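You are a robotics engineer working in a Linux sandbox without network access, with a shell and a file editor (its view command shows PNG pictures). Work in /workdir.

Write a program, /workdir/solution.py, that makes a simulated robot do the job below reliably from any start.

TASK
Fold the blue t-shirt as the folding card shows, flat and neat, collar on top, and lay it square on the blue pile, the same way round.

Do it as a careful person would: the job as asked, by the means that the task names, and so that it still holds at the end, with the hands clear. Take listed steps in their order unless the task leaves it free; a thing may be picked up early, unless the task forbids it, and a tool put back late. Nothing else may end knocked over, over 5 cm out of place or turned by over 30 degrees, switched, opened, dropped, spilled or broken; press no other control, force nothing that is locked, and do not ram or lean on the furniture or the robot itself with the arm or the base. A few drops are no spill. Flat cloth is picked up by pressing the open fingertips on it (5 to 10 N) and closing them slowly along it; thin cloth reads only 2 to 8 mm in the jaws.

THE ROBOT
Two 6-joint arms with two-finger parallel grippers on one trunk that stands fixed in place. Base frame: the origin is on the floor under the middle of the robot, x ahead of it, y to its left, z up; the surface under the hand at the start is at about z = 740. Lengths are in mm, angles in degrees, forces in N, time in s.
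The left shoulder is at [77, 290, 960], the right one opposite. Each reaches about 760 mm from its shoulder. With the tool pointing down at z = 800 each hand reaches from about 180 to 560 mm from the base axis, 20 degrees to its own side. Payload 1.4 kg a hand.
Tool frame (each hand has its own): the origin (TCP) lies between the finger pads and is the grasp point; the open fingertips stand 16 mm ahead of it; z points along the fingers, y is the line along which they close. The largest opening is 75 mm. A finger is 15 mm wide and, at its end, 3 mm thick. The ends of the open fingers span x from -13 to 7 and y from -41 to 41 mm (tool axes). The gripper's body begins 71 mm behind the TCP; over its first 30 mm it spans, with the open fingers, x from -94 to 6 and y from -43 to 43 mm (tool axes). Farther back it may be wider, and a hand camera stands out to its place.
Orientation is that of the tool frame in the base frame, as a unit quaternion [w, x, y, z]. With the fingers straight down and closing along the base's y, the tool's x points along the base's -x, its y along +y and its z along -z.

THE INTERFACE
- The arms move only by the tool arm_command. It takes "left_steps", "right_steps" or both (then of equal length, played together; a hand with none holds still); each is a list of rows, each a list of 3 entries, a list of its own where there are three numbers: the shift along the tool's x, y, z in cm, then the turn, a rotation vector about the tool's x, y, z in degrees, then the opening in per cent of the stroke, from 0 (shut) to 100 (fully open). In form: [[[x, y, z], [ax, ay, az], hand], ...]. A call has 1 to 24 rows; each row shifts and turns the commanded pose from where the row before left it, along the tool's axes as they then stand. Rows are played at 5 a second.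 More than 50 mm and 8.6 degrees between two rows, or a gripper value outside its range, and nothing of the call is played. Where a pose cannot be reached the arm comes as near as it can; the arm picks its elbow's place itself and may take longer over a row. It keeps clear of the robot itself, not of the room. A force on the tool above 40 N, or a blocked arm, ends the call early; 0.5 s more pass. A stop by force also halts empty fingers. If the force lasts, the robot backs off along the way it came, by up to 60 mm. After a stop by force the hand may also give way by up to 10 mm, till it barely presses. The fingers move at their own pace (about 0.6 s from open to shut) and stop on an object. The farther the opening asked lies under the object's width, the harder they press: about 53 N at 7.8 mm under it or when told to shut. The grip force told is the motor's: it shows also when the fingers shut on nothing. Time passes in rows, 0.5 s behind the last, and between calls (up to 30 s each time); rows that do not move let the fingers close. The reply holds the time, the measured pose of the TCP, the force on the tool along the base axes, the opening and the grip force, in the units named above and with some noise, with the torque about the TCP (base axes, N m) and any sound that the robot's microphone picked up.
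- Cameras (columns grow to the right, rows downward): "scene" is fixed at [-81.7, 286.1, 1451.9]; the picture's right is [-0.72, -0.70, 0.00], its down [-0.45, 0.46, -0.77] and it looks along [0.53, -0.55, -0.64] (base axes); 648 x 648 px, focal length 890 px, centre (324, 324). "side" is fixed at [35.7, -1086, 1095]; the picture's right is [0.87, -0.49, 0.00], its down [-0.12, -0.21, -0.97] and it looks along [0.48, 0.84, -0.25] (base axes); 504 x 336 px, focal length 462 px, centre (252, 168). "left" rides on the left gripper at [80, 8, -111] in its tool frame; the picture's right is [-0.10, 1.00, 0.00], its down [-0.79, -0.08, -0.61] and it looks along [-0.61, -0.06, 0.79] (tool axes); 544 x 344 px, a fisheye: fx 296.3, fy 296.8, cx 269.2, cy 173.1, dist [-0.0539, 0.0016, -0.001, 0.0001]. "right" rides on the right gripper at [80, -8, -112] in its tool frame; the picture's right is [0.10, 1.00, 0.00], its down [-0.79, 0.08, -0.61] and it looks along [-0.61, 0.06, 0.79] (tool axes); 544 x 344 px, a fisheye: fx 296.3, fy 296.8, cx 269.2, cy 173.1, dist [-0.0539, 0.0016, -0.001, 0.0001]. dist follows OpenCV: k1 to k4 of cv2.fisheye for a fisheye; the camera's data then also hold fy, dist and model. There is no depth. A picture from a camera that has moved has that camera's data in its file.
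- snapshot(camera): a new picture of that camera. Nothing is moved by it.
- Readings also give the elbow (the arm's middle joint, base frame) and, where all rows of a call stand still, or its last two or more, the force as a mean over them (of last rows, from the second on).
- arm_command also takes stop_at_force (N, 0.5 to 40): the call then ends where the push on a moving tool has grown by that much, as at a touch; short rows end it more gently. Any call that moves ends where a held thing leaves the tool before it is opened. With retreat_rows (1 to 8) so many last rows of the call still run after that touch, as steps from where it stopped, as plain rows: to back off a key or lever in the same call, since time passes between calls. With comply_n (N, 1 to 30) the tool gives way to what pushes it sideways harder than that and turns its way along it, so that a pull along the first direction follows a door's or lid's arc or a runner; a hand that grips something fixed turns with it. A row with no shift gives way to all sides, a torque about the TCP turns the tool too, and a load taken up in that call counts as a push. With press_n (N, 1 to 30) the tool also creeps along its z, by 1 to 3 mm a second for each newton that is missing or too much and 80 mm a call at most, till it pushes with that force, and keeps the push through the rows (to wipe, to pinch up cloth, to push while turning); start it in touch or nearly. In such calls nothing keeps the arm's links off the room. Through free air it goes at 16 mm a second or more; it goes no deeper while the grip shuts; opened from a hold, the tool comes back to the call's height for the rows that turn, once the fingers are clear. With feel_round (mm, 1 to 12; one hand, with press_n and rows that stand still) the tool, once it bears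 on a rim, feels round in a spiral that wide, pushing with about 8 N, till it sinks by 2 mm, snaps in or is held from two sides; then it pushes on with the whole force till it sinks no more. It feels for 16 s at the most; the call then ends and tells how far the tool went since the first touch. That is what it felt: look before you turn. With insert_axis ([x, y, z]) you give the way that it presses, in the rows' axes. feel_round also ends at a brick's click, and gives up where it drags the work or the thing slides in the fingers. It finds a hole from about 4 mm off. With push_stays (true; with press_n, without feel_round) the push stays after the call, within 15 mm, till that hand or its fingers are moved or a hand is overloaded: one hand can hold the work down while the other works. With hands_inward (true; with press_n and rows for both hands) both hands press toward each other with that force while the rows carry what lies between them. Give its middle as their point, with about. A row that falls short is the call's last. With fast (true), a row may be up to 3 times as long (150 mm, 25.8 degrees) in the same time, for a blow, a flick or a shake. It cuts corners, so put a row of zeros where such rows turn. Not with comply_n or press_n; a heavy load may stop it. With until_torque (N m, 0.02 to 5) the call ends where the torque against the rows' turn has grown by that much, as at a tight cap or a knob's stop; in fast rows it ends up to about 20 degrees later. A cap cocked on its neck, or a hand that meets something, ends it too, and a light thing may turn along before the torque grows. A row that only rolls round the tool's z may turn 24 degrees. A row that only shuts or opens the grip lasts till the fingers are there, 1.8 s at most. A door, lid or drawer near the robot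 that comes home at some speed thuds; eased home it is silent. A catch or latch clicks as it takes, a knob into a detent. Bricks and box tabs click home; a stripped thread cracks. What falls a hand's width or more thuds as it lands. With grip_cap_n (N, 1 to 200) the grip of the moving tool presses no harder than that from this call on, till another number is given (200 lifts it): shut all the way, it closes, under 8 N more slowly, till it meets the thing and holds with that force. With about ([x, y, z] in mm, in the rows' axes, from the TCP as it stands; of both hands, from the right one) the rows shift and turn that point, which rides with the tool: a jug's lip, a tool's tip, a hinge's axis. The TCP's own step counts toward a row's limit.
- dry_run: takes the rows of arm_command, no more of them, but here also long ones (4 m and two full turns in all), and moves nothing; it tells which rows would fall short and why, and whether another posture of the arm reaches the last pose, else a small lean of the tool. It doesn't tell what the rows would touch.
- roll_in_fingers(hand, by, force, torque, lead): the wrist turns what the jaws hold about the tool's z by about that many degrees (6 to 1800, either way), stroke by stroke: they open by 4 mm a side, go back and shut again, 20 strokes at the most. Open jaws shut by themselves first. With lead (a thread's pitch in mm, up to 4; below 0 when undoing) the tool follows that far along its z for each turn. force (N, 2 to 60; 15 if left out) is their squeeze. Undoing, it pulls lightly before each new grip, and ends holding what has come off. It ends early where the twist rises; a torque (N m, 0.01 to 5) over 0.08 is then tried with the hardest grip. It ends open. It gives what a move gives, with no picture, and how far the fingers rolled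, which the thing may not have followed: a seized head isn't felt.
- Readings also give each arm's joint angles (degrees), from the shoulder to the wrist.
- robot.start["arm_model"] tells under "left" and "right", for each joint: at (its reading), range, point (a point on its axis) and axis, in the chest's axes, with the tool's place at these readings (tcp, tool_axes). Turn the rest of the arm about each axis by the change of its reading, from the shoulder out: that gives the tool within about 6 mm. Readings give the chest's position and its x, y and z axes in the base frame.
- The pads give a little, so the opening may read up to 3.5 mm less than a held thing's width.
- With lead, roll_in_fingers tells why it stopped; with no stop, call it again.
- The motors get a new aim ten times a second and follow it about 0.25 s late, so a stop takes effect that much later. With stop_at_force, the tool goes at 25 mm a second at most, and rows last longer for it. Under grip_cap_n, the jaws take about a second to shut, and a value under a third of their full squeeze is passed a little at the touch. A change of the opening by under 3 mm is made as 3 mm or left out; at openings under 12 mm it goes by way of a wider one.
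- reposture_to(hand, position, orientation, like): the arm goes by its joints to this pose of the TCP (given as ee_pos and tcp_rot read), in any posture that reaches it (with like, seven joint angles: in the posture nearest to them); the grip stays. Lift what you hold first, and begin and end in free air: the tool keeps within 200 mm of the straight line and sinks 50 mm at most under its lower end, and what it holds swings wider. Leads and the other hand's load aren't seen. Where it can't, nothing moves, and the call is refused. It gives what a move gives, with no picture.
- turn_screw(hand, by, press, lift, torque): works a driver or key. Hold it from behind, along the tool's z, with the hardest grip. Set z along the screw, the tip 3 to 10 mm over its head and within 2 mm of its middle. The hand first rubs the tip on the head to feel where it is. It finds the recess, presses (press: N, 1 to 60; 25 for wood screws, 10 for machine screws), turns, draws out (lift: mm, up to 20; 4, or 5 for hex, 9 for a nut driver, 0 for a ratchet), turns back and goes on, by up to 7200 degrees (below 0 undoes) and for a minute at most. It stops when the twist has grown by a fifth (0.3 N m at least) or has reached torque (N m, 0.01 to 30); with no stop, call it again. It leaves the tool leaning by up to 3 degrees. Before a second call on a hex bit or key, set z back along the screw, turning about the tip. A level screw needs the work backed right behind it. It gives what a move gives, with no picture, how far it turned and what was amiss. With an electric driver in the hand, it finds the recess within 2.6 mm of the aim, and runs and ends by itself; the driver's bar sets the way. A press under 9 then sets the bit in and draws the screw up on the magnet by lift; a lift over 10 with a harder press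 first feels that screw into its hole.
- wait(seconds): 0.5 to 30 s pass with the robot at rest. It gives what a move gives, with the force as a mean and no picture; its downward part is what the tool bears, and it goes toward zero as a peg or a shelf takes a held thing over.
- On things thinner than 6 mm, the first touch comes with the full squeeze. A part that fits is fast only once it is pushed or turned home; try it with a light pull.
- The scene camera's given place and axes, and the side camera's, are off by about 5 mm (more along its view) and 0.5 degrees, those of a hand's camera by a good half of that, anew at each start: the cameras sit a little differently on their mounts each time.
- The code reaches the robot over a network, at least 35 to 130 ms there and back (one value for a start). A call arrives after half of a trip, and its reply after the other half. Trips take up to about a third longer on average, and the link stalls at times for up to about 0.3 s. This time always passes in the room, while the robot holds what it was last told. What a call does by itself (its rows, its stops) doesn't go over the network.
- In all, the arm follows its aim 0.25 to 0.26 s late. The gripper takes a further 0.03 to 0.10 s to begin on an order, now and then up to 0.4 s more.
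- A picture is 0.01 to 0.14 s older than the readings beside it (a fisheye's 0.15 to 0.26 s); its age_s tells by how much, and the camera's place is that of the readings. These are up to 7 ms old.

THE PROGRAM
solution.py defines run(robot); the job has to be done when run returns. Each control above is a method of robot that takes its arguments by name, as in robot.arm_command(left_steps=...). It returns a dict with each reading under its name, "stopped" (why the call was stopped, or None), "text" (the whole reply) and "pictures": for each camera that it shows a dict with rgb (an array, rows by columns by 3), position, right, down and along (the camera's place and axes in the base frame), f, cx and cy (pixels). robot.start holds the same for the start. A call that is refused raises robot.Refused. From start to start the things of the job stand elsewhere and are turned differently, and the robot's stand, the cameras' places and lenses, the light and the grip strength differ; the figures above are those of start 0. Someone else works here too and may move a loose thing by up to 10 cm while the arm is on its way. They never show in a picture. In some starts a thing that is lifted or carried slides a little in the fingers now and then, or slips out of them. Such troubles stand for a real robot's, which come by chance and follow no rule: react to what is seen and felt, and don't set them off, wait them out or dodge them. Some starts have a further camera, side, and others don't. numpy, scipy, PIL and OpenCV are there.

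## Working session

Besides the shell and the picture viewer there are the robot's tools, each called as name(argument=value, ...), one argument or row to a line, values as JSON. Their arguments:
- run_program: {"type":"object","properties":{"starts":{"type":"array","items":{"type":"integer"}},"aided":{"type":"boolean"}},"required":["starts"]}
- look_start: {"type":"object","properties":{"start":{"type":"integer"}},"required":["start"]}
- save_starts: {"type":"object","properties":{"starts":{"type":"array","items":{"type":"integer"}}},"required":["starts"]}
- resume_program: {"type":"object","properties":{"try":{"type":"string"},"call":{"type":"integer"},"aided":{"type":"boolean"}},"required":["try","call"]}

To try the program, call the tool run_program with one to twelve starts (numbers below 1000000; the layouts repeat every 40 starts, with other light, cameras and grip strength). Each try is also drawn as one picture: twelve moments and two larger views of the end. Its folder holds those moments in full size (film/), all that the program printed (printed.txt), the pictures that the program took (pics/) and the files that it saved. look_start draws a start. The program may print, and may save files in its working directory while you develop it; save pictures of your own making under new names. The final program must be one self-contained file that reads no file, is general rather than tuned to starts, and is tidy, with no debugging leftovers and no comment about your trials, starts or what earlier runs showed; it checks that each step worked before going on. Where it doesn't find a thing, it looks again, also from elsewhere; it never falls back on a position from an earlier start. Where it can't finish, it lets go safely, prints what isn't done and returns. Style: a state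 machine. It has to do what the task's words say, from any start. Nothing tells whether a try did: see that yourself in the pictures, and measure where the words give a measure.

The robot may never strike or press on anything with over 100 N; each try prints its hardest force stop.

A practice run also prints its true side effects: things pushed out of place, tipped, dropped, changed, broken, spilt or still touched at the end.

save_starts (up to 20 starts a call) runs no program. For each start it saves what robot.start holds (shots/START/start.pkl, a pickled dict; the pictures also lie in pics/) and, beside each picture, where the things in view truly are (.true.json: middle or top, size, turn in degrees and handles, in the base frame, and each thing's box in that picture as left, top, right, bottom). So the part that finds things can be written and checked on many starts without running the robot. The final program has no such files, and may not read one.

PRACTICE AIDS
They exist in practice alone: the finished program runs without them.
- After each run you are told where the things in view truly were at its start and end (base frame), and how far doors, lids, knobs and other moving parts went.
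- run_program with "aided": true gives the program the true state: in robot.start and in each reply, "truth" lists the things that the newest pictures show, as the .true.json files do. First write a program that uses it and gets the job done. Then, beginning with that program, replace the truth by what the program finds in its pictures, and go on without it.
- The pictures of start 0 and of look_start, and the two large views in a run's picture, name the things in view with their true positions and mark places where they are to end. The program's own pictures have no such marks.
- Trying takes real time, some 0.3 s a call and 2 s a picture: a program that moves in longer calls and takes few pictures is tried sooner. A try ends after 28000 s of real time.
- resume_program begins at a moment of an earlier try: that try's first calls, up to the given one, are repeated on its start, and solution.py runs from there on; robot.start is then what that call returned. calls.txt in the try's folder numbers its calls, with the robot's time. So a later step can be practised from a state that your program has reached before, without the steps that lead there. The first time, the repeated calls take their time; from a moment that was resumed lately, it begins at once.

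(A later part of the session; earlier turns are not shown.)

View /workdir/v/t39.png

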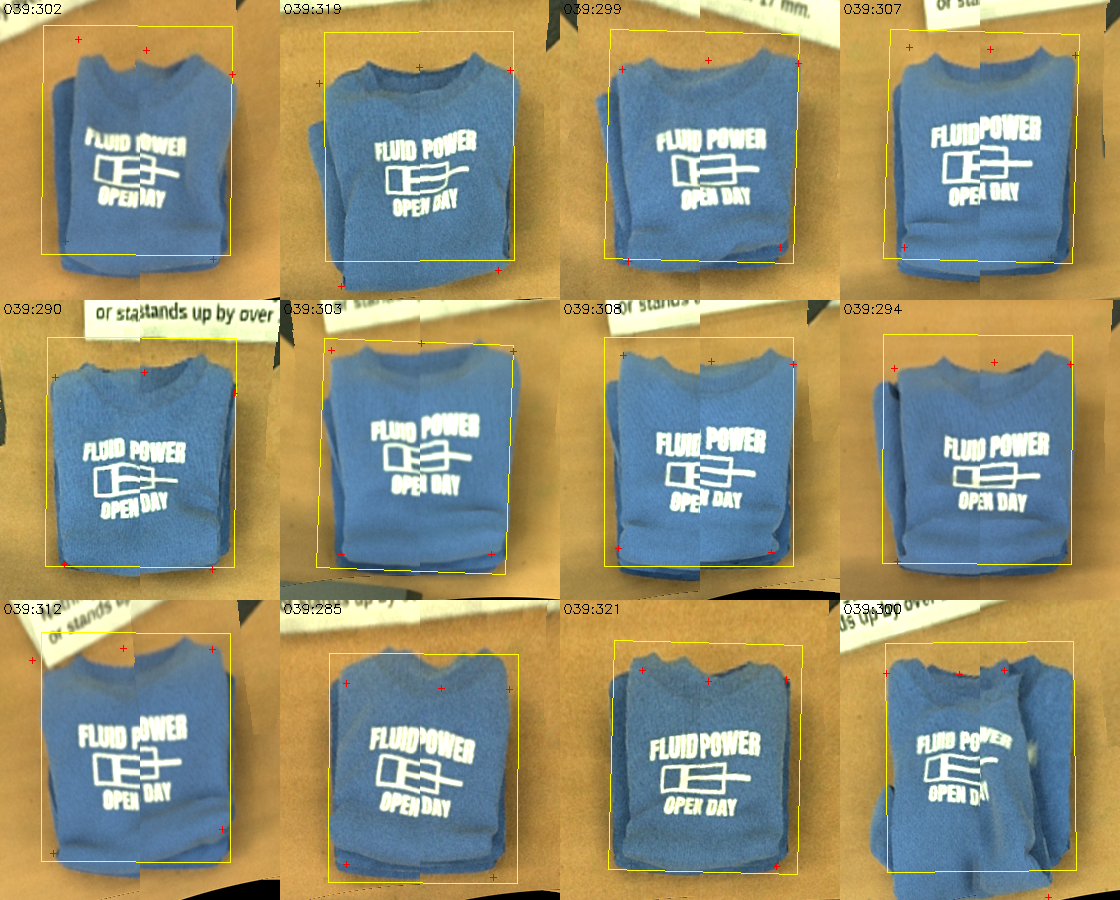

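```bash
cd /workdir && cat prog/a_base.py prog/d_job.py
```

```text
"""Fold the t-shirt as the card shows and lay it, print up, on the pile.

The job is a state machine (class Job).  Each state looks at the cloth, does
one step and names the state that checks it.  Lengths are in mm, angles in
degrees and forces in N.
"""
import re
from collections import Counter, namedtuple

import cv2
import numpy as np
from scipy.optimize import least_squares
from scipy.spatial.transform import Rotation

TABLE = 739.0
UP = np.array([0.0, 0.0, 1.0])
HANDS = ("left", "right")
SIDE = {"left": 1, "right": -1}
HAND_ON = {1: "left", -1: "right"}
OTHER = {"left": "right", "right": "left"}


class GiveUp(Exception):
    """The job can't be carried on; the message says why."""


# --------------------------------------------------------------------------
# Geometry
# --------------------------------------------------------------------------

def dot(a, b):
    return (a * b).sum(-1)


def norm(vector):
    return np.linalg.norm(vector, axis=-1)


def unit(vector):
    return vector / np.maximum(norm(vector), 1e-9)[..., None]


def turn(vector):
    """Rotation matrix of a rotation vector."""
    return Rotation.from_rotvec(vector, degrees=True).as_matrix()


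def turn_between(first, second):
    """Rotation vector from one set of axes to another, in the first."""
    return Rotation.from_matrix(first.T @ second).as_rotvec(degrees=True)


def toward(angle):
    return np.array([np.cos(np.radians(angle)), np.sin(np.radians(angle)), 0.0])


def heading(vector):
    return np.degrees(np.arctan2(vector[1], vector[0]))


def wrap(angle):
    return (angle + 180) % 360 - 180


def ease(share):
    return (1 - np.cos(np.pi * share)) / 2


def shares(count):
    """Equal steps from just above 0 to 1."""
    return np.arange(1, count + 1) / count


def mix(first, second, share):
    return np.asarray(first, float) * (1 - share) + np.asarray(second, float) * share


def signed_distance(polygon, points):
    """Distance of 2D points from a polygon, below zero inside it."""
    edge = np.roll(polygon, -1, 0) - polygon
    offset = points[:, None] - polygon
    along = np.clip(dot(offset, edge) / np.maximum(dot(edge, edge), 1e-9), 0, 1)
    distance = norm(offset - along[..., None] * edge).min(1)
    spans = (offset[..., 1] < 0) != (offset[..., 1] < edge[:, 1])
    slope = edge[:, 0] / np.where(edge[:, 1] == 0, 1e-9, edge[:, 1])
    crossings = (spans & (offset[..., 0] < offset[..., 1] * slope)).sum(1)
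    return np.where(crossings % 2, -distance, distance)


def box_distance(outside):
    """Distance from a box, given how far a point is outside each pair of its faces."""
    return norm(np.maximum(outside, 0)) + np.minimum(outside.max(-1), 0)


class Frame:
    """A garment's place on a level top: u runs to its collar, v to the left."""

    def __init__(self, origin, angle, level=TABLE):
        self.origin = np.array([origin[0], origin[1], level], float)
        self.angle = float(angle)
        self.u, self.v = toward(angle), toward(angle + 90)

    def __call__(self, u, v, height=0.0):
        return self.origin + u * self.u + v * self.v + height * UP

    def moved(self, u, v, angle=0.0):
        return Frame(self(u, v), self.angle + angle, self.origin[2])

    def towards(self, other, share):
        return Frame(mix(self.origin, other.origin, share),
                     mix(self.angle, other.angle, share), self.origin[2])

    def place(self, outline):
        """Base x, y of points given as u, v."""
        return self.origin[:2] + outline @ np.array([self.u[:2], self.v[:2]])

    def local(self, points):
        """u, v of points given in the base frame."""
        return (points[..., :2] - self.origin[:2]) @ np.array([self.u[:2], self.v[:2]]).T


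# --------------------------------------------------------------------------
# Handling cloth
# --------------------------------------------------------------------------

# A pinch near an edge of the cloth: the inner finger lands depth inside the edge.
# borders are the lines along which the cloth is expected to end there, for a last look.
Grip = namedtuple("Grip", "edge inward depth opening angles borders", defaults=((),))
# How a cloth is pinched: its height loose and pressed, the push, how far the hand
# follows the outer finger (1 leaves the inner one still), and the least good opening.
Stuff = namedtuple("Stuff", "loose pressed force follow thinnest")
ONE_LAYER = Stuff(3, -1, 8.5, 1.0, EMPTY)
TWO_LAYERS = Stuff(10, -1, 10.0, 0.5, 2.4)
ALL_LAYERS = Stuff(25, 1, 11.5, 0.5, 3.9)
BUNDLE = ALL_LAYERS._replace(loose=35, pressed=6)
TOUCH = 2.0        # the push with which a hand first settles on the cloth
HEEL = 10.0        # a tilted finger touches this far behind the middle of its end
NEAREST = 236.0    # nearer to the trunk than this x, a hand can't pinch a hem
# The arch in which cloth is laid over: its height against a half circle's, how much lower its second half is, rows.
Arch = namedtuple("Arch", "rise flatten rows")


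def off_trunk(tip, room=NEAREST - 30):
    return np.r_[max(tip[0], room), tip[1:]]


class Hands:
    """Pinching, laying over and pushing cloth on the table."""

    def __init__(self, arms, eyes):
        self.arms, self.eyes = arms, eyes

    def approach(self, goals, weights=(1, 1, 1)):
        """Bring hands to their goals and a hand without one out of the way."""
        goals = {hand: goals.get(hand) or self.arms.parked(hand) for hand in HANDS}
        for _ in range(3):
            if self.arms.travel(goals, weights):
                return
            self.let_go()
        raise GiveUp("a hand was stopped on its way")

    def let_go(self, hands=HANDS, gap=36.0):
        """Open where the hands are and rise clear."""
        ways = {hand: way._replace(force=NO_FORCE, gap=max(gap, way.gap))
                for hand, way in self.arms.way.items() if hand in hands}
        self.arms.move({hand: [way, way, way._replace(tip=way.tip + 70 * UP)] for hand, way in ways.items()})

    def edge_shift(self, hand, grip, level):
        """How far off its expected place the hand sees the cloth; None if its edge isn't there."""
        view, depths = self.eyes.view(hand), np.arange(-40.0, 41.0)
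        normals, shifts = [], []
        for start, end in grip.borders:
            normal = toward(heading(end - start) + 90)
            normal *= np.sign(normal[:2] @ ((grip.edge + grip.depth * grip.inward)[:2] - start))
            lines = mix(start, end, shares(24)[:, None])[:, None] + np.outer(depths, normal[:2])
            cloth, shown = (view.sample(mask, lines, level) for mask in (view.cloth, view.shown))
            edges = np.cumsum(shown * 1 - cloth * 2, 1).argmax(1)
            found = [depths[at] + 0.5 for at, blue, seen in zip(edges, cloth, shown)
                     if 6 <= at < len(depths) - 7 and seen[at - 5:at + 7].all()
                     and blue[at + 1:].sum() > 0.8 * seen[at + 1:].sum()]
            if len(found) >= 6:
                normals.append(normal)
                shifts.append(np.median(found))
            elif not shifts:
                return None
        return np.linalg.pinv(normals) @ shifts

    def press(self, ways, force, weights):
        """Bear down on the cloth until each hand reads that force.  Gives the pushes that do it, or None."""
        def bear(pushes, steps, rest):
            goals = {hand: way._replace(force=-pushes[hand] * UP) for hand, way in ways.items()}
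            return self.arms.move({hand: [between(self.arms.way[hand], goal, share) for share in shares(steps)]
                                   + [goal] * rest for hand, goal in goals.items()}, weights)

        descent = max(norm(way.tip - self.arms.way[hand].tip) for hand, way in ways.items())
        if not bear({hand: TOUCH for hand in ways}, int(descent / 5) + 1, 0):
            return None
        pushes = {hand: min(force - self.arms.force(hand)[2], force / 2) + TOUCH / 2 for hand in ways}
        for _ in range(4):
            if not bear(pushes, 2, 2):
                return None
            missing = {hand: force - self.arms.force(hand)[2] for hand in ways}
            pushes = {hand: pushes[hand] + missing[hand] for hand in ways}
            if max(map(abs, missing.values())) < 2.5:
                break
        return pushes

    def pinch(self, grips, stuff, harder=0.0, weights=(4, 3, 8)):
        """Press the open fingertips on the cloth and close them along it.

        Gives how far each edge lay off its expected place, or None (with the hands clear) without a good hold.
        """
        arms, angles, closing = self.arms, {}, {}
        off = {hand: np.zeros(3) for hand in grips}
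        for hand, grip in grips.items():
            lowest = grip.edge + grip.inward * grip.depth / 2 - 8 * UP
            angles[hand] = arms.reachable(hand, lowest, grip.angles, weights)[0]
            closing[hand] = toward(angles[hand][0] + 90) * np.sign(toward(angles[hand][0] + 90) @ grip.inward)

        def way(hand, height, shut=0.0, push=0.0):
            grip = grips[hand]
            depth = grip.depth - 1 - grip.opening / 2 * (1 - shut * stuff.follow)
            height += HEEL * abs(np.sin(np.radians(angles[hand][1])))
            return Way(grip.edge + off[hand] + depth * closing[hand] + height * UP, angles[hand],
                       grip.opening * (1 - shut), -push * UP)

        def hover(hand, height):
            """As wide open as the trunk and the card allow, for a free view."""
            above, low = way(hand, height), way(hand, stuff.loose)
            by_trunk = (above.tip[0] - NEAREST + 28) / max(abs(closing[hand][0]), 0.1)
            by_card = 18 + arms.posture(hand, low.tip, low.angles).card_gaps(arms.card).min()
            return above._replace(gap=np.clip(2 * min(by_trunk, by_card), above.gap, OPEN))

        self.approach({hand: hover(hand, 80) for hand in grips}, weights)
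        arms.move({hand: [hover(hand, stuff.loose + 20)] * 2 for hand in grips}, weights)
        arms.settle(grips, (1, 1, 0))
        for hand, grip in grips.items():
            if len(grip.borders):
                off[hand] = self.edge_shift(hand, grip, grip.edge[2] + min(stuff.loose / 2 + 1, 6))
            if off[hand] is None:
                self.let_go(grips)
                return None
        arms.move({hand: [way(hand, stuff.loose + height) for height in (20, 17, 14)] for hand in grips}, weights)
        pushes = self.press({hand: way(hand, stuff.pressed) for hand in grips}, stuff.force + harder, weights)
        if pushes and arms.move({hand: [way(hand, stuff.pressed, shut, pushes[hand]) for shut in np.r_[0, shares(6), 1]]
                                 for hand in grips}, weights):
            if all(arms.gap(hand) > max(EMPTY, stuff.thinnest - harder) for hand in grips):
                return off
        self.let_go(grips)
        return None

    def lay_over(self, goals, arch, release, weights=(1, 1, 1), bow=np.zeros(3)):
        """Carry what is pinched in an arch to the goals and let it slide off the fingers there."""
        arms, paths, leaving = self.arms, {}, {}
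        for hand, goal in goals.items():
            start = arms.way[hand]
            arms.trim[hand] = np.zeros(3)
            span = (goal.tip - start.tip) * [1, 1, 0]
            paths[hand] = []
            for share in shares(arch.rows):
                height = arch.rise * norm(span) / 2 * np.sin(np.pi * share)
                height *= 1 - arch.flatten * max(0, 2 * ease(share) - 1) ** 0.7
                tip = mix(start.tip, goal.tip, ease(share)) + height * UP + bow * np.sin(np.pi * ease(share))
                paths[hand].append(Way(tip, mix(start.angles, goal.angles, share), 0))
            leaving[hand] = [(goal.tip + onward * unit(span) + up * UP, gap) for onward, up, gap in release]
        starts = {hand: arms.way[hand]._replace(force=NO_FORCE) for hand in goals}
        if not self.carry(paths, weights):
            self.put_back(starts)
            return False
        self.release(leaving, weights)
        return True

    def carry(self, paths, weights):
        """Follow paths with cloth in the hands.  False if that was cut short or the cloth was lost."""
        return self.arms.move(paths, weights) and all(self.arms.gap(hand) > EMPTY for hand in paths)

    def release(self, leaving, weights):
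        """Open the hands on their way through the places given (hand: list of fingertips and opening)."""
        paths = {hand: [Way(off_trunk(tip), self.arms.way[hand].angles, gap) for tip, gap in steps]
                 for hand, steps in leaving.items()}
        if not self.arms.move(paths, weights):
            self.let_go(leaving)

    def put_back(self, starts):
        """After a slip: lay what is still held back where it was taken, and let go."""
        if any(self.arms.gap(hand) > EMPTY for hand in starts):
            paths = {}
            for hand, start in starts.items():
                here = self.arms.way[hand]
                paths[hand] = [Way(mix(here.tip, start.tip + 8 * UP, share) + 40 * np.sin(np.pi * share) * UP,
                                   mix(here.angles, start.angles, share), 0) for share in shares(12)]
            self.arms.move(paths)
        self.let_go(starts)

    def push(self, start, goal, spots, stuff, force, gap, count, tilt=0.0):
        """Press open hands on the cloth and slide it from one frame to another.

        spots holds each hand's u, v and yaw in the moving frame.
        """
        weights = (3, 2, 4)

        def way(hand, frame, height, push=0.0, drag=0.0):
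            u, v, yaw = spots[hand]
            onward = unit(goal(u, v) - start(u, v)) * min(1, norm(goal(u, v) - start(u, v)) / 40)
            return Way(frame(u, v, height), (frame.angle + yaw, tilt, 0), gap, drag * onward - push * UP)

        self.approach({hand: way(hand, start, stuff.loose + 70) for hand in spots}, weights)
        frames = [start.towards(goal, (share + ease(share)) / 2) for share in shares(count)] + [goal]
        self.arms.move({hand: [way(hand, start, stuff.loose + 5)] for hand in spots}, weights)
        pushes = self.press({hand: way(hand, start, stuff.pressed) for hand in spots}, force, weights)
        if pushes and self.arms.move({hand: [way(hand, frame, stuff.pressed, pushes[hand], 0.6 * force)
                                             for frame in frames] for hand in spots}, weights):
            self.arms.settle(spots, (1, 1, 0))
            self.arms.move({hand: [self.arms.way[hand]] for hand in spots}, weights)
        self.let_go(spots)


# --------------------------------------------------------------------------
# The job
# --------------------------------------------------------------------------

# Where a hand presses to slide the spread shirt (u, v).
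HEM_SPOT, SLEEVE_SPOT = (30.0, 130.0), (325.0, 200.0)
# Folding a side: where its sleeve is taken (u, v), the line over which that is laid, and its way there.
CUFF = (335.0, 252.5)
CREASE = {1: ((0.0, 60.0), (400.0, 91.0)), -1: ((0.0, 62.0), (400.0, 93.0))}
< truncated lines 327-523 >
...s, ONE_LAYER, 4.5, 60, 10)
        self.shirt = goal

    def fold_side(self):
        """Take a sleeve by its cuff and lay it over; the side of the shirt follows it."""
        side = 1 if -1 in self.folded else -1
        hand, shirt = HAND_ON[side], self.shirt
        retries = self.attempt("fold the %s sleeve in" % hand, 4)
        grip = Grip(shirt(CUFF[0], side * CUFF[1]), -side * shirt.v, 22 + 3 * retries, 34,
                    (shirt.angle + 15 * side, 0, 0), [shirt.place(HALF_SHIRT[at:at + 2] * [1, side]) for at in (3, 5)])
        off = self.hands.pinch({hand: grip}, ONE_LAYER, retries / 2, (2, 1, 8))
        if off:
            tip = self.across_crease(self.arms.way[hand].tip - off[hand], side) + off[hand]
            goal = Way(np.r_[tip[:2], TABLE + 10], (shirt.angle - 15 * side, 0, 0), 0)
            self.hands.lay_over({hand: goal}, SLEEVE_ARCH, FLAP_RELEASE, bow=-SLEEVE_BOW * shirt.u)
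        return self.inspect_shirt

    def across_crease(self, point, side):
        start, end = (self.shirt(u, side * v) for u, v in CREASE[side])
        across = np.cross(UP, unit(end - start))
        return point - 2 * across * dot(point - start, across)

    def tuck_in(self):
        """Lay a corner that stayed out over onto the strip."""
        retries = self.attempt("tuck in what sticks out", 4)
        (u, v), shirt = self.stray, self.shirt
        side = int(np.sign(v))
        hand = HAND_ON[side]
        grip = Grip(shirt(np.clip(u, 14, 400), v), -side * shirt.v, 30, 36, (shirt.angle, 0, 0))
        held = self.hands.pinch({hand: grip}, ONE_LAYER._replace(loose=8, follow=0.5), retries / 2, (2, 1, 8))
        if held:
            goal = Way(self.across_crease(self.arms.way[hand].tip, side) + 10 * UP, grip.angles, 0)
            self.hands.lay_over({hand: goal}, Arch(0.8, 0.0, 9), FLAP_RELEASE)
        return self.inspect_shirt

    def hem_room(self):
        """How much nearer to the trunk the hem could lie and still be pinched."""
        return min(self.shirt(HEM_DEPTH - HEM_OPENING / 2, v)[0] for v in (-70, 70)) - NEAREST

    def make_room(self):
        """Slide the strip away from the trunk, by its far end."""
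        self.attempt("make room at the hem", 3)
        goal = self.shirt.moved(18 - self.hem_room(), 0)
        self.hands.push(self.shirt, goal, {hand: (345, 62 * SIDE[hand], -90 * SIDE[hand]) for hand in HANDS},
                        TWO_LAYERS._replace(loose=25), 4.5, 60, 8, 30)
        self.shirt = goal
        return self.inspect_shirt

    def fold_hem(self):
        """Take the hem's corners with both hands and lay them at the collar."""
        retries = self.attempt("fold the hem up", 5)
        shirt, left, right = self.shirt, self.widths[1], self.widths[-1]
        middle, apart = (left - right) / 2, np.clip((left[0] + right[0]) / 2 - HEM_INSET, 50, 85)
        tilt = 30 + 0.6 * max(66 - apart, 0)
        grips = {}
        for side in (1, -1):
            width = self.widths[side][0]
            borders = np.array([[(0, 20), (0, width - 8)], [(12, width), (70, width)]]) * [1, side]
            grips[HAND_ON[side]] = Grip(shirt(0, middle[0] + side * apart), shirt.u, HEM_DEPTH, HEM_OPENING,
                                        (shirt.angle - 90 * side, tilt, 0), shirt.place(borders))
        if not self.hands.pinch(grips, TWO_LAYERS, retries * 0.8):
            return self.inspect_shirt
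        apart = norm(self.arms.way["left"].tip - self.arms.way["right"].tip) / 2
        pull = min(1.1 * (self.reach(shirt, HEM_END - HEM_DEPTH, apart) - 575), self.hem_room() + 8)
        if pull > 12:
            ways = {hand: self.arms.way[hand]._replace(force=NO_FORCE) for hand in HANDS}
            self.arms.move({hand: [way._replace(tip=way.tip + 12 * UP - pull * share * shirt.u)
                                   for share in np.linspace(0, 1, 7)] for hand, way in ways.items()}, (2, 3, 1))
            shirt = self.shirt = shirt.moved(-pull, 0)
        goals = {HAND_ON[side]: Way(shirt(HEM_END - HEM_DEPTH, middle[1] + side * apart, HEM_HEIGHT),
                                    (shirt.angle - 90 * side, tilt, 15 * side), 0) for side in (1, -1)}
        if not self.hands.lay_over(goals, Arch(0.75, 0.0, 16), HEM_RELEASE, (2, 3, 1)):
            return self.inspect_shirt
        self.bundle = shirt.moved(SHIRT_LENGTH - FOLDED_SIZE[0] / 2, middle.mean())
        return self.inspect_bundle

    # ---- Turning the bundle round and laying it on the pile

    def inspect_bundle(self):
        """Measure the folded shirt, and see whether it lies ready to be taken by its fold."""
        attempt = self.attempt("turn the folded shirt round", 12)
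        views = self.eyes.overview(self.bundle.origin[0] - 150, self.bundle.origin[1] + 30 * (attempt > 5), 190)
        top = TopMap(views, TABLE + 12)
        top.cloth &= ~TopMap.covered(self.pile.place(folded_outline()), 20)
        guess, score = top.search(folded_outline(self.size), self.bundle.angle + np.arange(-40, 41, 4),
                                  norm(MAP_CELLS - self.bundle.origin[:2]) < 140)
        if score < 0.45:
            return self.inspect_bundle
        x = fit_solid(views, lambda x: bundle_solid(guess.moved(*x[:3]), self.size + x[3:]),
                      (20, 20, 10, 20, 15, 15))[0]
        self.bundle, self.size = guess.moved(*x[:3]), self.size + x[3:]
        self.done("fold the hem up")
        self.stage = self.turning_place()
        if abs(wrap(self.bundle.angle - 180)) < 14 and norm(self.bundle.origin - self.stage) < 45:
            return self.find_pile
        return self.turn_bundle

    def turning_place(self):
        """A place between the arms with room to turn the folded shirt."""
        radius = norm(self.size[:2]) / 2
        places = MAP_CELLS[::2, ::2].reshape(-1, 2)
        places = places[norm(places - (400, -20)) < 200]
        room = np.minimum(signed_distance(self.pile.place(folded_outline()), places) - 30,
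                          self.table_edge.local(places)[:, 0] - 10)
        cost = norm(places - (400, -20)) + 5 * np.maximum(radius - room, 0)
        return np.r_[places[cost.argmin()], TABLE]

    def turn_bundle(self):
        """Slide the folded shirt to that place, or turn it there, under a flat-pressed open hand."""
        bundle = self.bundle
        hand = min(HANDS, key=lambda hand: norm(bundle.origin - SHOULDER[hand]))
        far = norm(bundle.origin - self.stage) > 60
        angle = 0 if far else np.clip(wrap(180 - bundle.angle) * 1.05, -100, 100)
        outward = heading(self.stage - SHOULDER[hand])
        self.bundle = Frame(self.stage, bundle.angle + angle)
        self.hands.push(bundle, self.bundle, {hand: (0, 0, outward - angle / 2 - bundle.angle)},
                        BUNDLE, 5 if far else 8, OPEN, max(10, int(abs(angle) / 6)))
        self.bundle = Frame(self.stage, bundle.angle + 0.85 * angle)
        return self.inspect_bundle

    def pile_views(self):
        """The pile as the fixed camera sees it, and from two places above it."""
        hand = HAND_ON[int(np.sign(self.pile.origin[1]))]
        views = [self.eyes.view("scene")]
        for v in (-55 * SIDE[hand], 55 * SIDE[hand]):
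            tip = self.pile(-90, v, 185)
            tip[0] = max(tip[0], 240)
            self.hands.approach({hand: Way(tip, (self.pile.angle / 2, 0, 0), OPEN)})
            views.append(self.eyes.view(hand))
        return views

    def find_pile(self):
        """Measure the pile from near by."""
        self.attempt("find the pile", 6)
        views = self.pile_views()
        top = TopMap(views, TABLE + PILE_HEIGHT / 2)
        top.cloth &= ~TopMap.covered(self.bundle.place(folded_outline(self.size)), 20)
        guess, score = top.search(folded_outline(), self.pile.angle + np.arange(-24, 25, 4),
                                  norm(MAP_CELLS - self.pile.origin[:2]) < 160)
        if score < 0.45:
            return self.find_pile
        expected, self.pile = self.pile, self.fit_pile(views, guess)
        self.marks = self.pile_marks(views)
        return self.find_pile if norm(self.pile.origin - expected.origin) > 45 else self.pick_up

    def pile_marks(self, views):
        """u, v of the print on the pile, for each camera that sees it."""
        found = {view.camera: find_print(view, self.pile, 0) for view in views}
        return {camera: place[:2] for camera, place in found.items() if place is not None}

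    def pick_up(self):
        """Take the folded shirt by the corners of its fold and lift it till it hangs."""
        retries = self.attempt("pick up the folded shirt", 5)
        bundle, fold, width = self.bundle, -self.size[0] / 2, self.size[1] / 2
        borders = np.array([[(fold, 15), (fold, width - 22)], [(fold + 25, width), (fold + 80, width)]])
        depth = FOLD_DEPTH + 3 * min(retries, 2)
        grips = {hand: Grip(bundle(fold, -side * (width - FOLD_INSET)), bundle.u, depth, FOLD_OPENING,
                            (wrap(bundle.angle + 180) - 90 * side, TILT_AT_PINCH[HANDS.index(hand)], -2 * side),
                            bundle.place(borders * [1, -side])) for hand, side in SIDE.items()}
        if not self.hands.pinch(grips, ALL_LAYERS, retries * 0.7):
            return self.inspect_bundle
        hold = self.hold = Hold(self.arms, collar=bundle(-fold, 0))
        onward = toward(hold.angle + 180)
        poses = [(hold.middle + 90 * (1 - np.cos(share * np.pi / 2)) * onward + 310 * share * UP,
                  hold.angle, mix(onward, -UP, share), TILT_AT_PINCH) for share in shares(9)]
        return self.carry_to_pile if self.take_through(poses) else self.put_down

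    def take_through(self, poses):
        self.hold.pose = poses[-1]
        return self.hands.carry(self.hold.paths(poses), CARRY_WEIGHTS)

    def put_down(self):
        """A hand has lost the folded shirt: bring it back to where it was taken."""
        self.hands.put_back(self.hold.starts)
        return self.inspect_bundle

    def off_pile(self, short, aside):
        """The frame of a shirt that lies short of the pile's, with its collar end off to the left."""
        return self.pile.moved(-short, aside / 2, np.degrees(aside / self.size[0]))

    def landing(self):
        """Where the shirt is laid: on the pile's own frame, or nearer if the arms don't reach its far end."""
        for short in range(0, 120, 5):
            frame = self.off_pile(short, -np.sign(self.pile.origin[1]) * min(0.6 * short, 45))
            paths = self.hold.paths([(frame(*FAR_END, self.size[0]), frame.angle, -UP, TILT_HANGING)])
            if all(self.arms.reachable(hand, way.tip, way.angles, CARRY_WEIGHTS)[1] < 11
                   for hand, (way,) in paths.items()):
                break
        return frame

    def carry_to_pile(self):
        """Bring the hanging shirt over the pile's far end, and see that the pile is still in its place."""
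        self.attempt("reach the pile", 4)
        frame = self.top = self.landing()
        place, angle, _, tilts = self.hold.pose
        above = frame(*FAR_END, self.size[0] + 22)
        poses = [(mix(place, above, ease(share)), mix(angle, frame.angle, ease(share)), -UP,
                  mix(tilts, TILT_HANGING, share)) for share in shares(16)]
        if not self.take_through(poses):
            return self.put_down
        marks = self.pile_marks([self.eyes.view(camera) for camera in self.marks])
        moves = [marks[camera] - mark for camera, mark in self.marks.items() if camera in marks]
        if len(moves) > 1 and min(norm(move) for move in moves) > 20 and norm(moves[0] - moves[1]) < 30:
            self.pile = self.pile.moved(*moves[0])
            return self.carry_to_pile
        return self.lay_on_pile

    def lay_on_pile(self):
        """Let the collar down on the pile's far end and draw the fold back to its near end: print up."""
        frame, length = self.top, self.size[0]
        nearest = max((NEAREST - 36 + self.hold.apart * abs(frame.u[1]) - frame.origin[0]) / frame.u[0],
                      frame.local(self.pile(-128, 0))[0])
        poses = [(frame(*FAR_END, length), frame.angle, -UP, TILT_HANGING)]
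        for share in np.r_[0, shares(18)]:
            back, up = mix((share, 1 - share), toward(90 - 90 * share)[:2], 0.4)
            u, v = mix(FAR_END, NEAR_END, back)
            poses.append((frame(max(u, nearest), v, mix(20, length - DIP, up)), frame.angle,
                          mix(-UP, frame.u, share), mix(TILT_HANGING, TILT_AT_END, share)))
        self.take_through(poses)
        self.hands.release({hand: [(self.arms.way[hand].tip - back * frame.u + out * side * frame.v + up * UP, gap)
                                   for back, out, up, gap in FOLD_RELEASE] for hand, side in SIDE.items()},
                           CARRY_WEIGHTS)
        return self.square_up if norm(frame.origin - self.pile.origin) > 40 else self.inspect_pile

    def inspect_pile(self):
        """See by its print, and by what overhangs at the shoulders, whether the shirt lies square on the pile."""
        self.attempt("lay the shirt square on the pile", 7)
        self.hands.approach({})
        views = self.pile_views()[1:]
        found = [place for place in (find_print(view, self.pile, PRINT_HEIGHT) for view in views) if place is not None]
        if not found:
            return self.inspect_pile
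        u, v, angle = np.mean(found, 0)
        short, aside = max(PRINT_PLACE - u, 0), 0.7 * (v + 100 * np.radians(angle))
        left, right, near = overhangs(views, self.pile)
        if np.isfinite(left - right):
            aside = 0.65 * (left - right) + np.clip(aside / 2, -5, 5)
        if near > 8:
            short = (short + near - 4) / 2
        self.top = self.off_pile(short, aside)
        miss = max(short, abs(aside))
        if miss > SQUARE and self.tries["square up"] < 4:
            return self.square_up
        if miss < 20:
            self.done("lay the shirt on the pile")
        return None

    def square_up(self):
        """Slide the shirt into line under an open hand pressed on its chest."""
        self.attempt("square up", 4)
        top, pile = self.top, self.pile
        spot = 20 if pile.local(top.origin)[0] < -12 else 38
        way = pile(spot, 0) - top(spot, 0)
        goal = Frame(pile.origin + 5 * unit(way), pile.angle, pile.origin[2])    # the cloth springs back a little
        self.hands.push(top, goal, {HAND_ON[int(np.sign(pile.origin[1]))]: (spot, 0, 0)}, BUNDLE, SQUARE_FORCE, OPEN,
                        max(8, int(norm(way) / 7)))
        return self.inspect_pile


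def run(robot):
    job = Job(robot)
    state = job.survey
    try:
        while state:
            state = state()
    except (GiveUp, robot.Refused) as reason:
        print("Stopping:", reason)
        job.hands.let_go()
    job.arms.travel({hand: job.arms.parked(hand) for hand in HANDS})
    print("Not done: " + "; ".join(job.left_to_do) if job.left_to_do else "The shirt is folded and on the pile.")
```

```bash
cd /workdir && sed -n 200,405p prog/d_job.py
```

```text
# Where a hand presses to slide the spread shirt (u, v).
HEM_SPOT, SLEEVE_SPOT = (30.0, 130.0), (325.0, 200.0)
# Folding a side: where its sleeve is taken (u, v), the line over which that is laid, and its way there.
CUFF = (335.0, 252.5)
CREASE = {1: ((0.0, 60.0), (400.0, 91.0)), -1: ((0.0, 62.0), (400.0, 93.0))}
SLEEVE_ARCH, SLEEVE_BOW = Arch(0.68, 0.4, 12), 40.0
# Folding the hem up: it is taken so far inside its sides and its edge, with this opening,
# and laid at this u from this height.
HEM_INSET, HEM_DEPTH, HEM_OPENING, HEM_END, HEM_HEIGHT = 15.0, 41.0, 36.0, 414.0, 33.0
# Taking the folded shirt: so far inside its sides and its fold, with this opening.
FOLD_INSET, FOLD_DEPTH, FOLD_OPENING = 26.0, 40.0, 60.0
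TILT_AT_PINCH, TILT_HANGING, TILT_AT_END = (34, 28), (50, 28), (40, 28)    # left hand, right hand
CARRY_WEIGHTS = (1.5, 1, 1)
# Laying it on the pile: the hands go from one u, v to the other, starting this much lower than the shirt is long.
FAR_END, NEAR_END, DIP = np.array([122.0, 7.0]), np.array([-83.0, -3.0]), 43.0
# A folded shirt's print lies at this u; the shirt counts as square within this many mm.
PRINT_PLACE, SQUARE = -21.0, 8.0
SQUARE_FORCE = 11.0
# Letting go: rows of (onward, up, opening), and for the fold of (back, outward, up, opening).
FLAP_RELEASE = ((4, 0, 10), (10, 0, 22), (16, 0, 32), (24, 6, 32), (30, 25, 32), (30, 70, 32))
HEM_RELEASE = ((3, 0, 10), (9, 2, 20), (16, 5, 28), (24, 12, 28), (22, 35, 28), (0, 70, 28))
FOLD_RELEASE = ((0, 0, 0, 12), (0, 0, 0, 24), (2, 6, 3, 36), (4, 24, 20, 36), (4, 40, 80, 36))


class Hold:
    """Both hands' hold on the fold.  They keep their places on the shirt, and keep it taut."""

    def __init__(self, arms, collar):
        self.starts = {hand: arms.way[hand]._replace(force=NO_FORCE) for hand in HANDS}
        left, right = (way.tip for way in self.starts.values())
        self.middle, self.apart = (left + right) / 2, norm(left - right) / 2 + 4
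        tips = np.array([arms.felt(hand).tip for hand in HANDS])
        shirt = Frame(tips.mean(0), heading(collar - tips.mean(0)))
        # How much nearer to the collar the left hand is than the middle; half of what is read is error.
        self.ahead = 0.45 * shirt.local(tips)[0, 0]
        self.angle = wrap(shirt.angle + 180)
        self.pose = None                        # the last of the poses that the hands went through
        arms.trim = {hand: np.zeros(3) for hand in HANDS}

    def paths(self, poses):
        """The hands' paths for poses: the middle between them, its heading, the way to the collar, their tilts."""
        return {hand: [Way(place + side * (self.apart * toward(angle + 90) + self.ahead * unit(onward)),
                           (angle - 90 * side, tilts[HANDS.index(hand)], 0), 0)
                       for place, angle, onward, tilts in poses]
                for hand, side in SIDE.items()}


class Job:
    """The states of the job.  Each is a method that returns the next one, or None at the end."""

    def __init__(self, robot):
        self.arms = Arms(robot)
        self.eyes = Eyes(robot, self.arms)
        self.hands = Hands(self.arms, self.eyes)
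        self.tries = Counter()
        self.left_to_do = ["fold the sides in", "fold the hem up", "lay the shirt on the pile"]
        self.shirt = self.bundle = self.pile = self.top = None
        self.folded, self.widths = (), {}
        self.size = FOLDED_SIZE
        self.free = self.table_edge = self.stray = self.stage = self.marks = self.hold = None

    def attempt(self, what, limit):
        """Count an attempt; gives the number of earlier ones."""
        self.tries[what] += 1
        if self.tries[what] > limit:
            raise GiveUp("could not " + what)
        return self.tries[what] - 1

    def done(self, step):
        if step in self.left_to_do:
            self.left_to_do.remove(step)

    # ---- Finding things

    def survey(self):
        """Find the spread shirt, the pile and the free table, and learn the cameras' errors."""
        attempt = self.attempt("find the shirt and the pile", 5)
        near_edge, middle = ((240, 0), (330, 0), (240, -120), (240, 120), (420, 0))[attempt]
        views = self.eyes.overview(near_edge, middle, 230)
        everywhere = np.ones(MAP_CELLS.shape[:2], bool)
        shirt, score = TopMap(views).search(shirt_outline(), range(-44, 45, 4), everywhere)
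        if score < 0.55:
            return self.survey
        shirt = self.calibrate(views, shirt, (45, 28, 14, 7))
        all_views = views + self.eyes.side_views(shirt(220, 0))
        self.shirt = shirt = self.calibrate(all_views, shirt, (24, 12, 6))
        under_shirt = TopMap.covered(shirt.place(shirt_outline()), 12)
        aside = ~TopMap.covered(shirt.place(shirt_outline()), 90)
        raised = TopMap(views, TABLE + PILE_HEIGHT / 2)
        raised.cloth &= ~under_shirt
        pile, score = raised.search(folded_outline(), range(-40, 41, 5), aside & (MAP_CELLS[..., 0] < 620))
        if score < 0.45:
            return self.survey
        self.pile = self.fit_pile(views, pile)
        top = TopMap(views)
        self.table_edge = front_edge(top.wood)
        in_front = shirt.local(MAP_CELLS)[..., 0] < 60
        under_pile = TopMap.covered(self.pile.place(folded_outline()), 10)
        self.free = (top.wood | under_shirt | in_front) & ~under_pile
        taken = TopMap(all_views).wood | TopMap.covered(shirt.place(shirt_outline()), 4) | under_pile
        self.arms.card = find_card(all_views, ~taken & (MAP_CELLS[..., 0] > 400))
        return self.draw_near

    def calibrate(self, views, shirt, gates):
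        """Learn the joints' and the cameras' errors from the spread shirt.  Gives its frame."""
        x, errors = fit_solid(views, lambda x: shirt_solid(shirt.moved(*x)), (30, 30, 5), UNKNOWN_VIEW, gates, trust=6)
        self.eyes.learn(views, errors)
        return shirt.moved(*x)

    @staticmethod
    def fit_pile(views, guess):
        x = fit_solid(views, lambda x: pile_solid(guess.moved(*x)), (25, 25, 10))[0]
        return Frame(guess(x[0], x[1]), guess.angle + x[2], TABLE + PILE_HEIGHT)

    def inspect_shirt(self):
        """See where the shirt lies and which of its sides are in."""
        attempt = self.attempt("fold the sides in", 14)
        views = self.eyes.overview(self.shirt.origin[0], self.shirt(200, 0)[1] + 40 * (attempt % 3 - 1) * (attempt > 4))
        top = TopMap(views)
        top.cloth &= ~TopMap.covered(self.pile.place(folded_outline()), 40)
        nearby = norm(MAP_CELLS - self.shirt.origin[:2]) < 140
        angles = self.shirt.angle + np.arange(-18, 19, 3)
        matches = {sides: top.search(shirt_outline(sides), angles, nearby) for sides in ((), (1,), (-1,), (1, -1))}
        self.folded = max(matches, key=lambda sides: matches[sides][1])
        guess, score = matches[self.folded]
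        if score < 0.45:
            return self.inspect_shirt
        x = fit_solid(views, lambda x: shirt_solid(guess.moved(*x[:3]), self.folded, 92 + x[3:5], 92 + x[5:7]),
                      (20, 15, 4, 10, 10, 10, 10), trust=2)[0]
        self.shirt, self.widths = guess.moved(*x[:3]), {1: 92 + x[3:5], -1: 92 + x[5:7]}
        self.stray = self.stray_point(top)
        if self.stray is not None:
            return self.tuck_in
        if len(self.folded) < 2:
            return self.fold_side
        self.done("fold the sides in")
        return self.make_room if self.hem_room() < 0 else self.fold_hem

    def stray_point(self, top):
        """u, v of the cloth that sticks out farthest from a folded side, if any does."""
        cloth = cv2.morphologyEx(top.cloth.astype(np.uint8), cv2.MORPH_OPEN, np.ones((3, 3)))
        patch = cv2.connectedComponents(cloth)[1]
        under_strip = TopMap.covered(self.shirt.place(shirt_outline((1, -1))))
        points = self.shirt.local(MAP_CELLS[patch == np.bincount(patch[under_strip & (cloth > 0)]).argmax()])
        points = points[np.isin(np.sign(points[:, 1]), self.folded) & (abs(points[:, 1]) < 280)
                        & (abs(points[:, 0] - SHIRT_LENGTH / 2) < SHIRT_LENGTH / 2 + 40)]
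        out = points[abs(points[:, 1]) > mix(103, 118, points[:, 0] / SHIRT_LENGTH)]
        if len(out) < 6:
            return None
        tips = out[abs(out[:, 1]) > abs(out[:, 1]).max() - 8]
        return tips[norm(tips - np.median(tips, 0)).argmin()]

    # ---- Folding

    @staticmethod
    def reach(shirt, u, v):
        """How far the arm that has farther to go must reach for the point u, v of its own side."""
        return max(norm((shirt(u, side * v) - SHOULDER[HAND_ON[side]])[:2]) for side in (1, -1))

    def strain(self, shirt):
        """By how much folding the sleeves would overstretch an arm, with the shirt in this place."""
        return max(self.reach(shirt, CUFF[0], 235) - 565, self.reach(shirt, CUFF[0], -60) - 655)

    def cuff_room(self, shirt):
        return min(self.arms.card.distance(shirt(CUFF[0], side * CUFF[1])) for side in (1, -1))

    def draw_near(self):
        """Slide the spread shirt over the free table, if it lies too far off or against the card."""
        shirt, outline = self.shirt, shirt_outline()
        if self.strain(shirt) < 18 and self.cuff_room(shirt) > 14:
            return self.fold_side
        blocked = ~(self.free | TopMap.covered(shirt.place(outline), 35))

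        def cost(goal):
            return (max(self.strain(goal), -5) + max(50 - self.cuff_room(goal), 0) * 0.7
                    + norm(goal.origin - shirt.origin) / 8 + abs(goal.angle - shirt.angle) / 2)

        def fits(goal):
            border = goal.place(outline)
            return (self.table_edge.local(border)[:, 0].min() > 5 and border[:, 0].min() > 170
                    and np.sum(TopMap.covered(border, 35) & blocked) < 12)

        goals = [Frame(shirt.origin + (dx, dy, 0), shirt.angle + angle)
                 for dx in range(-100, 1, 10) for dy in range(-100, 101, 10) for angle in range(-12, 13, 4)]
        goal = next(filter(fits, sorted(goals, key=cost)), shirt)
        if cost(goal) > cost(shirt) - 8:
            return self.fold_side
        back, aside = shirt.local(goal(SHIRT_LENGTH / 2, 0)) - (SHIRT_LENGTH / 2, 0)
        lead = int(np.sign(aside)) if abs(aside) > 1.5 * abs(back) else 0
        if lead and norm((shirt(SLEEVE_SPOT[0], lead * SLEEVE_SPOT[1]) - SHOULDER[HAND_ON[lead]])[:2]) > 620:
            self.pull(shirt.moved(back, 0), 0)
        self.pull(goal, lead)
        return self.inspect_shirt

    def pull(self, goal, lead):
        """Slide the spread shirt by the edge that leads: a side (lead is 1 or -1), or else the hem."""
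        spots = {}
        for hand, side in SIDE.items():
            u, v = HEM_SPOT[0], HEM_SPOT[1] * (lead or side)
            u += max(0, NEAREST + 8 - min(self.shirt(u, v)[0], goal(u, v)[0]))
            spots[hand] = (SLEEVE_SPOT[0], side * SLEEVE_SPOT[1], 0) if side == lead else (u, v, -60 * side)
        self.hands.push(self.shirt, goal, spots, ONE_LAYER, 4.5, 60, 10)
        self.shirt = goal

    def fold_side(self):
```

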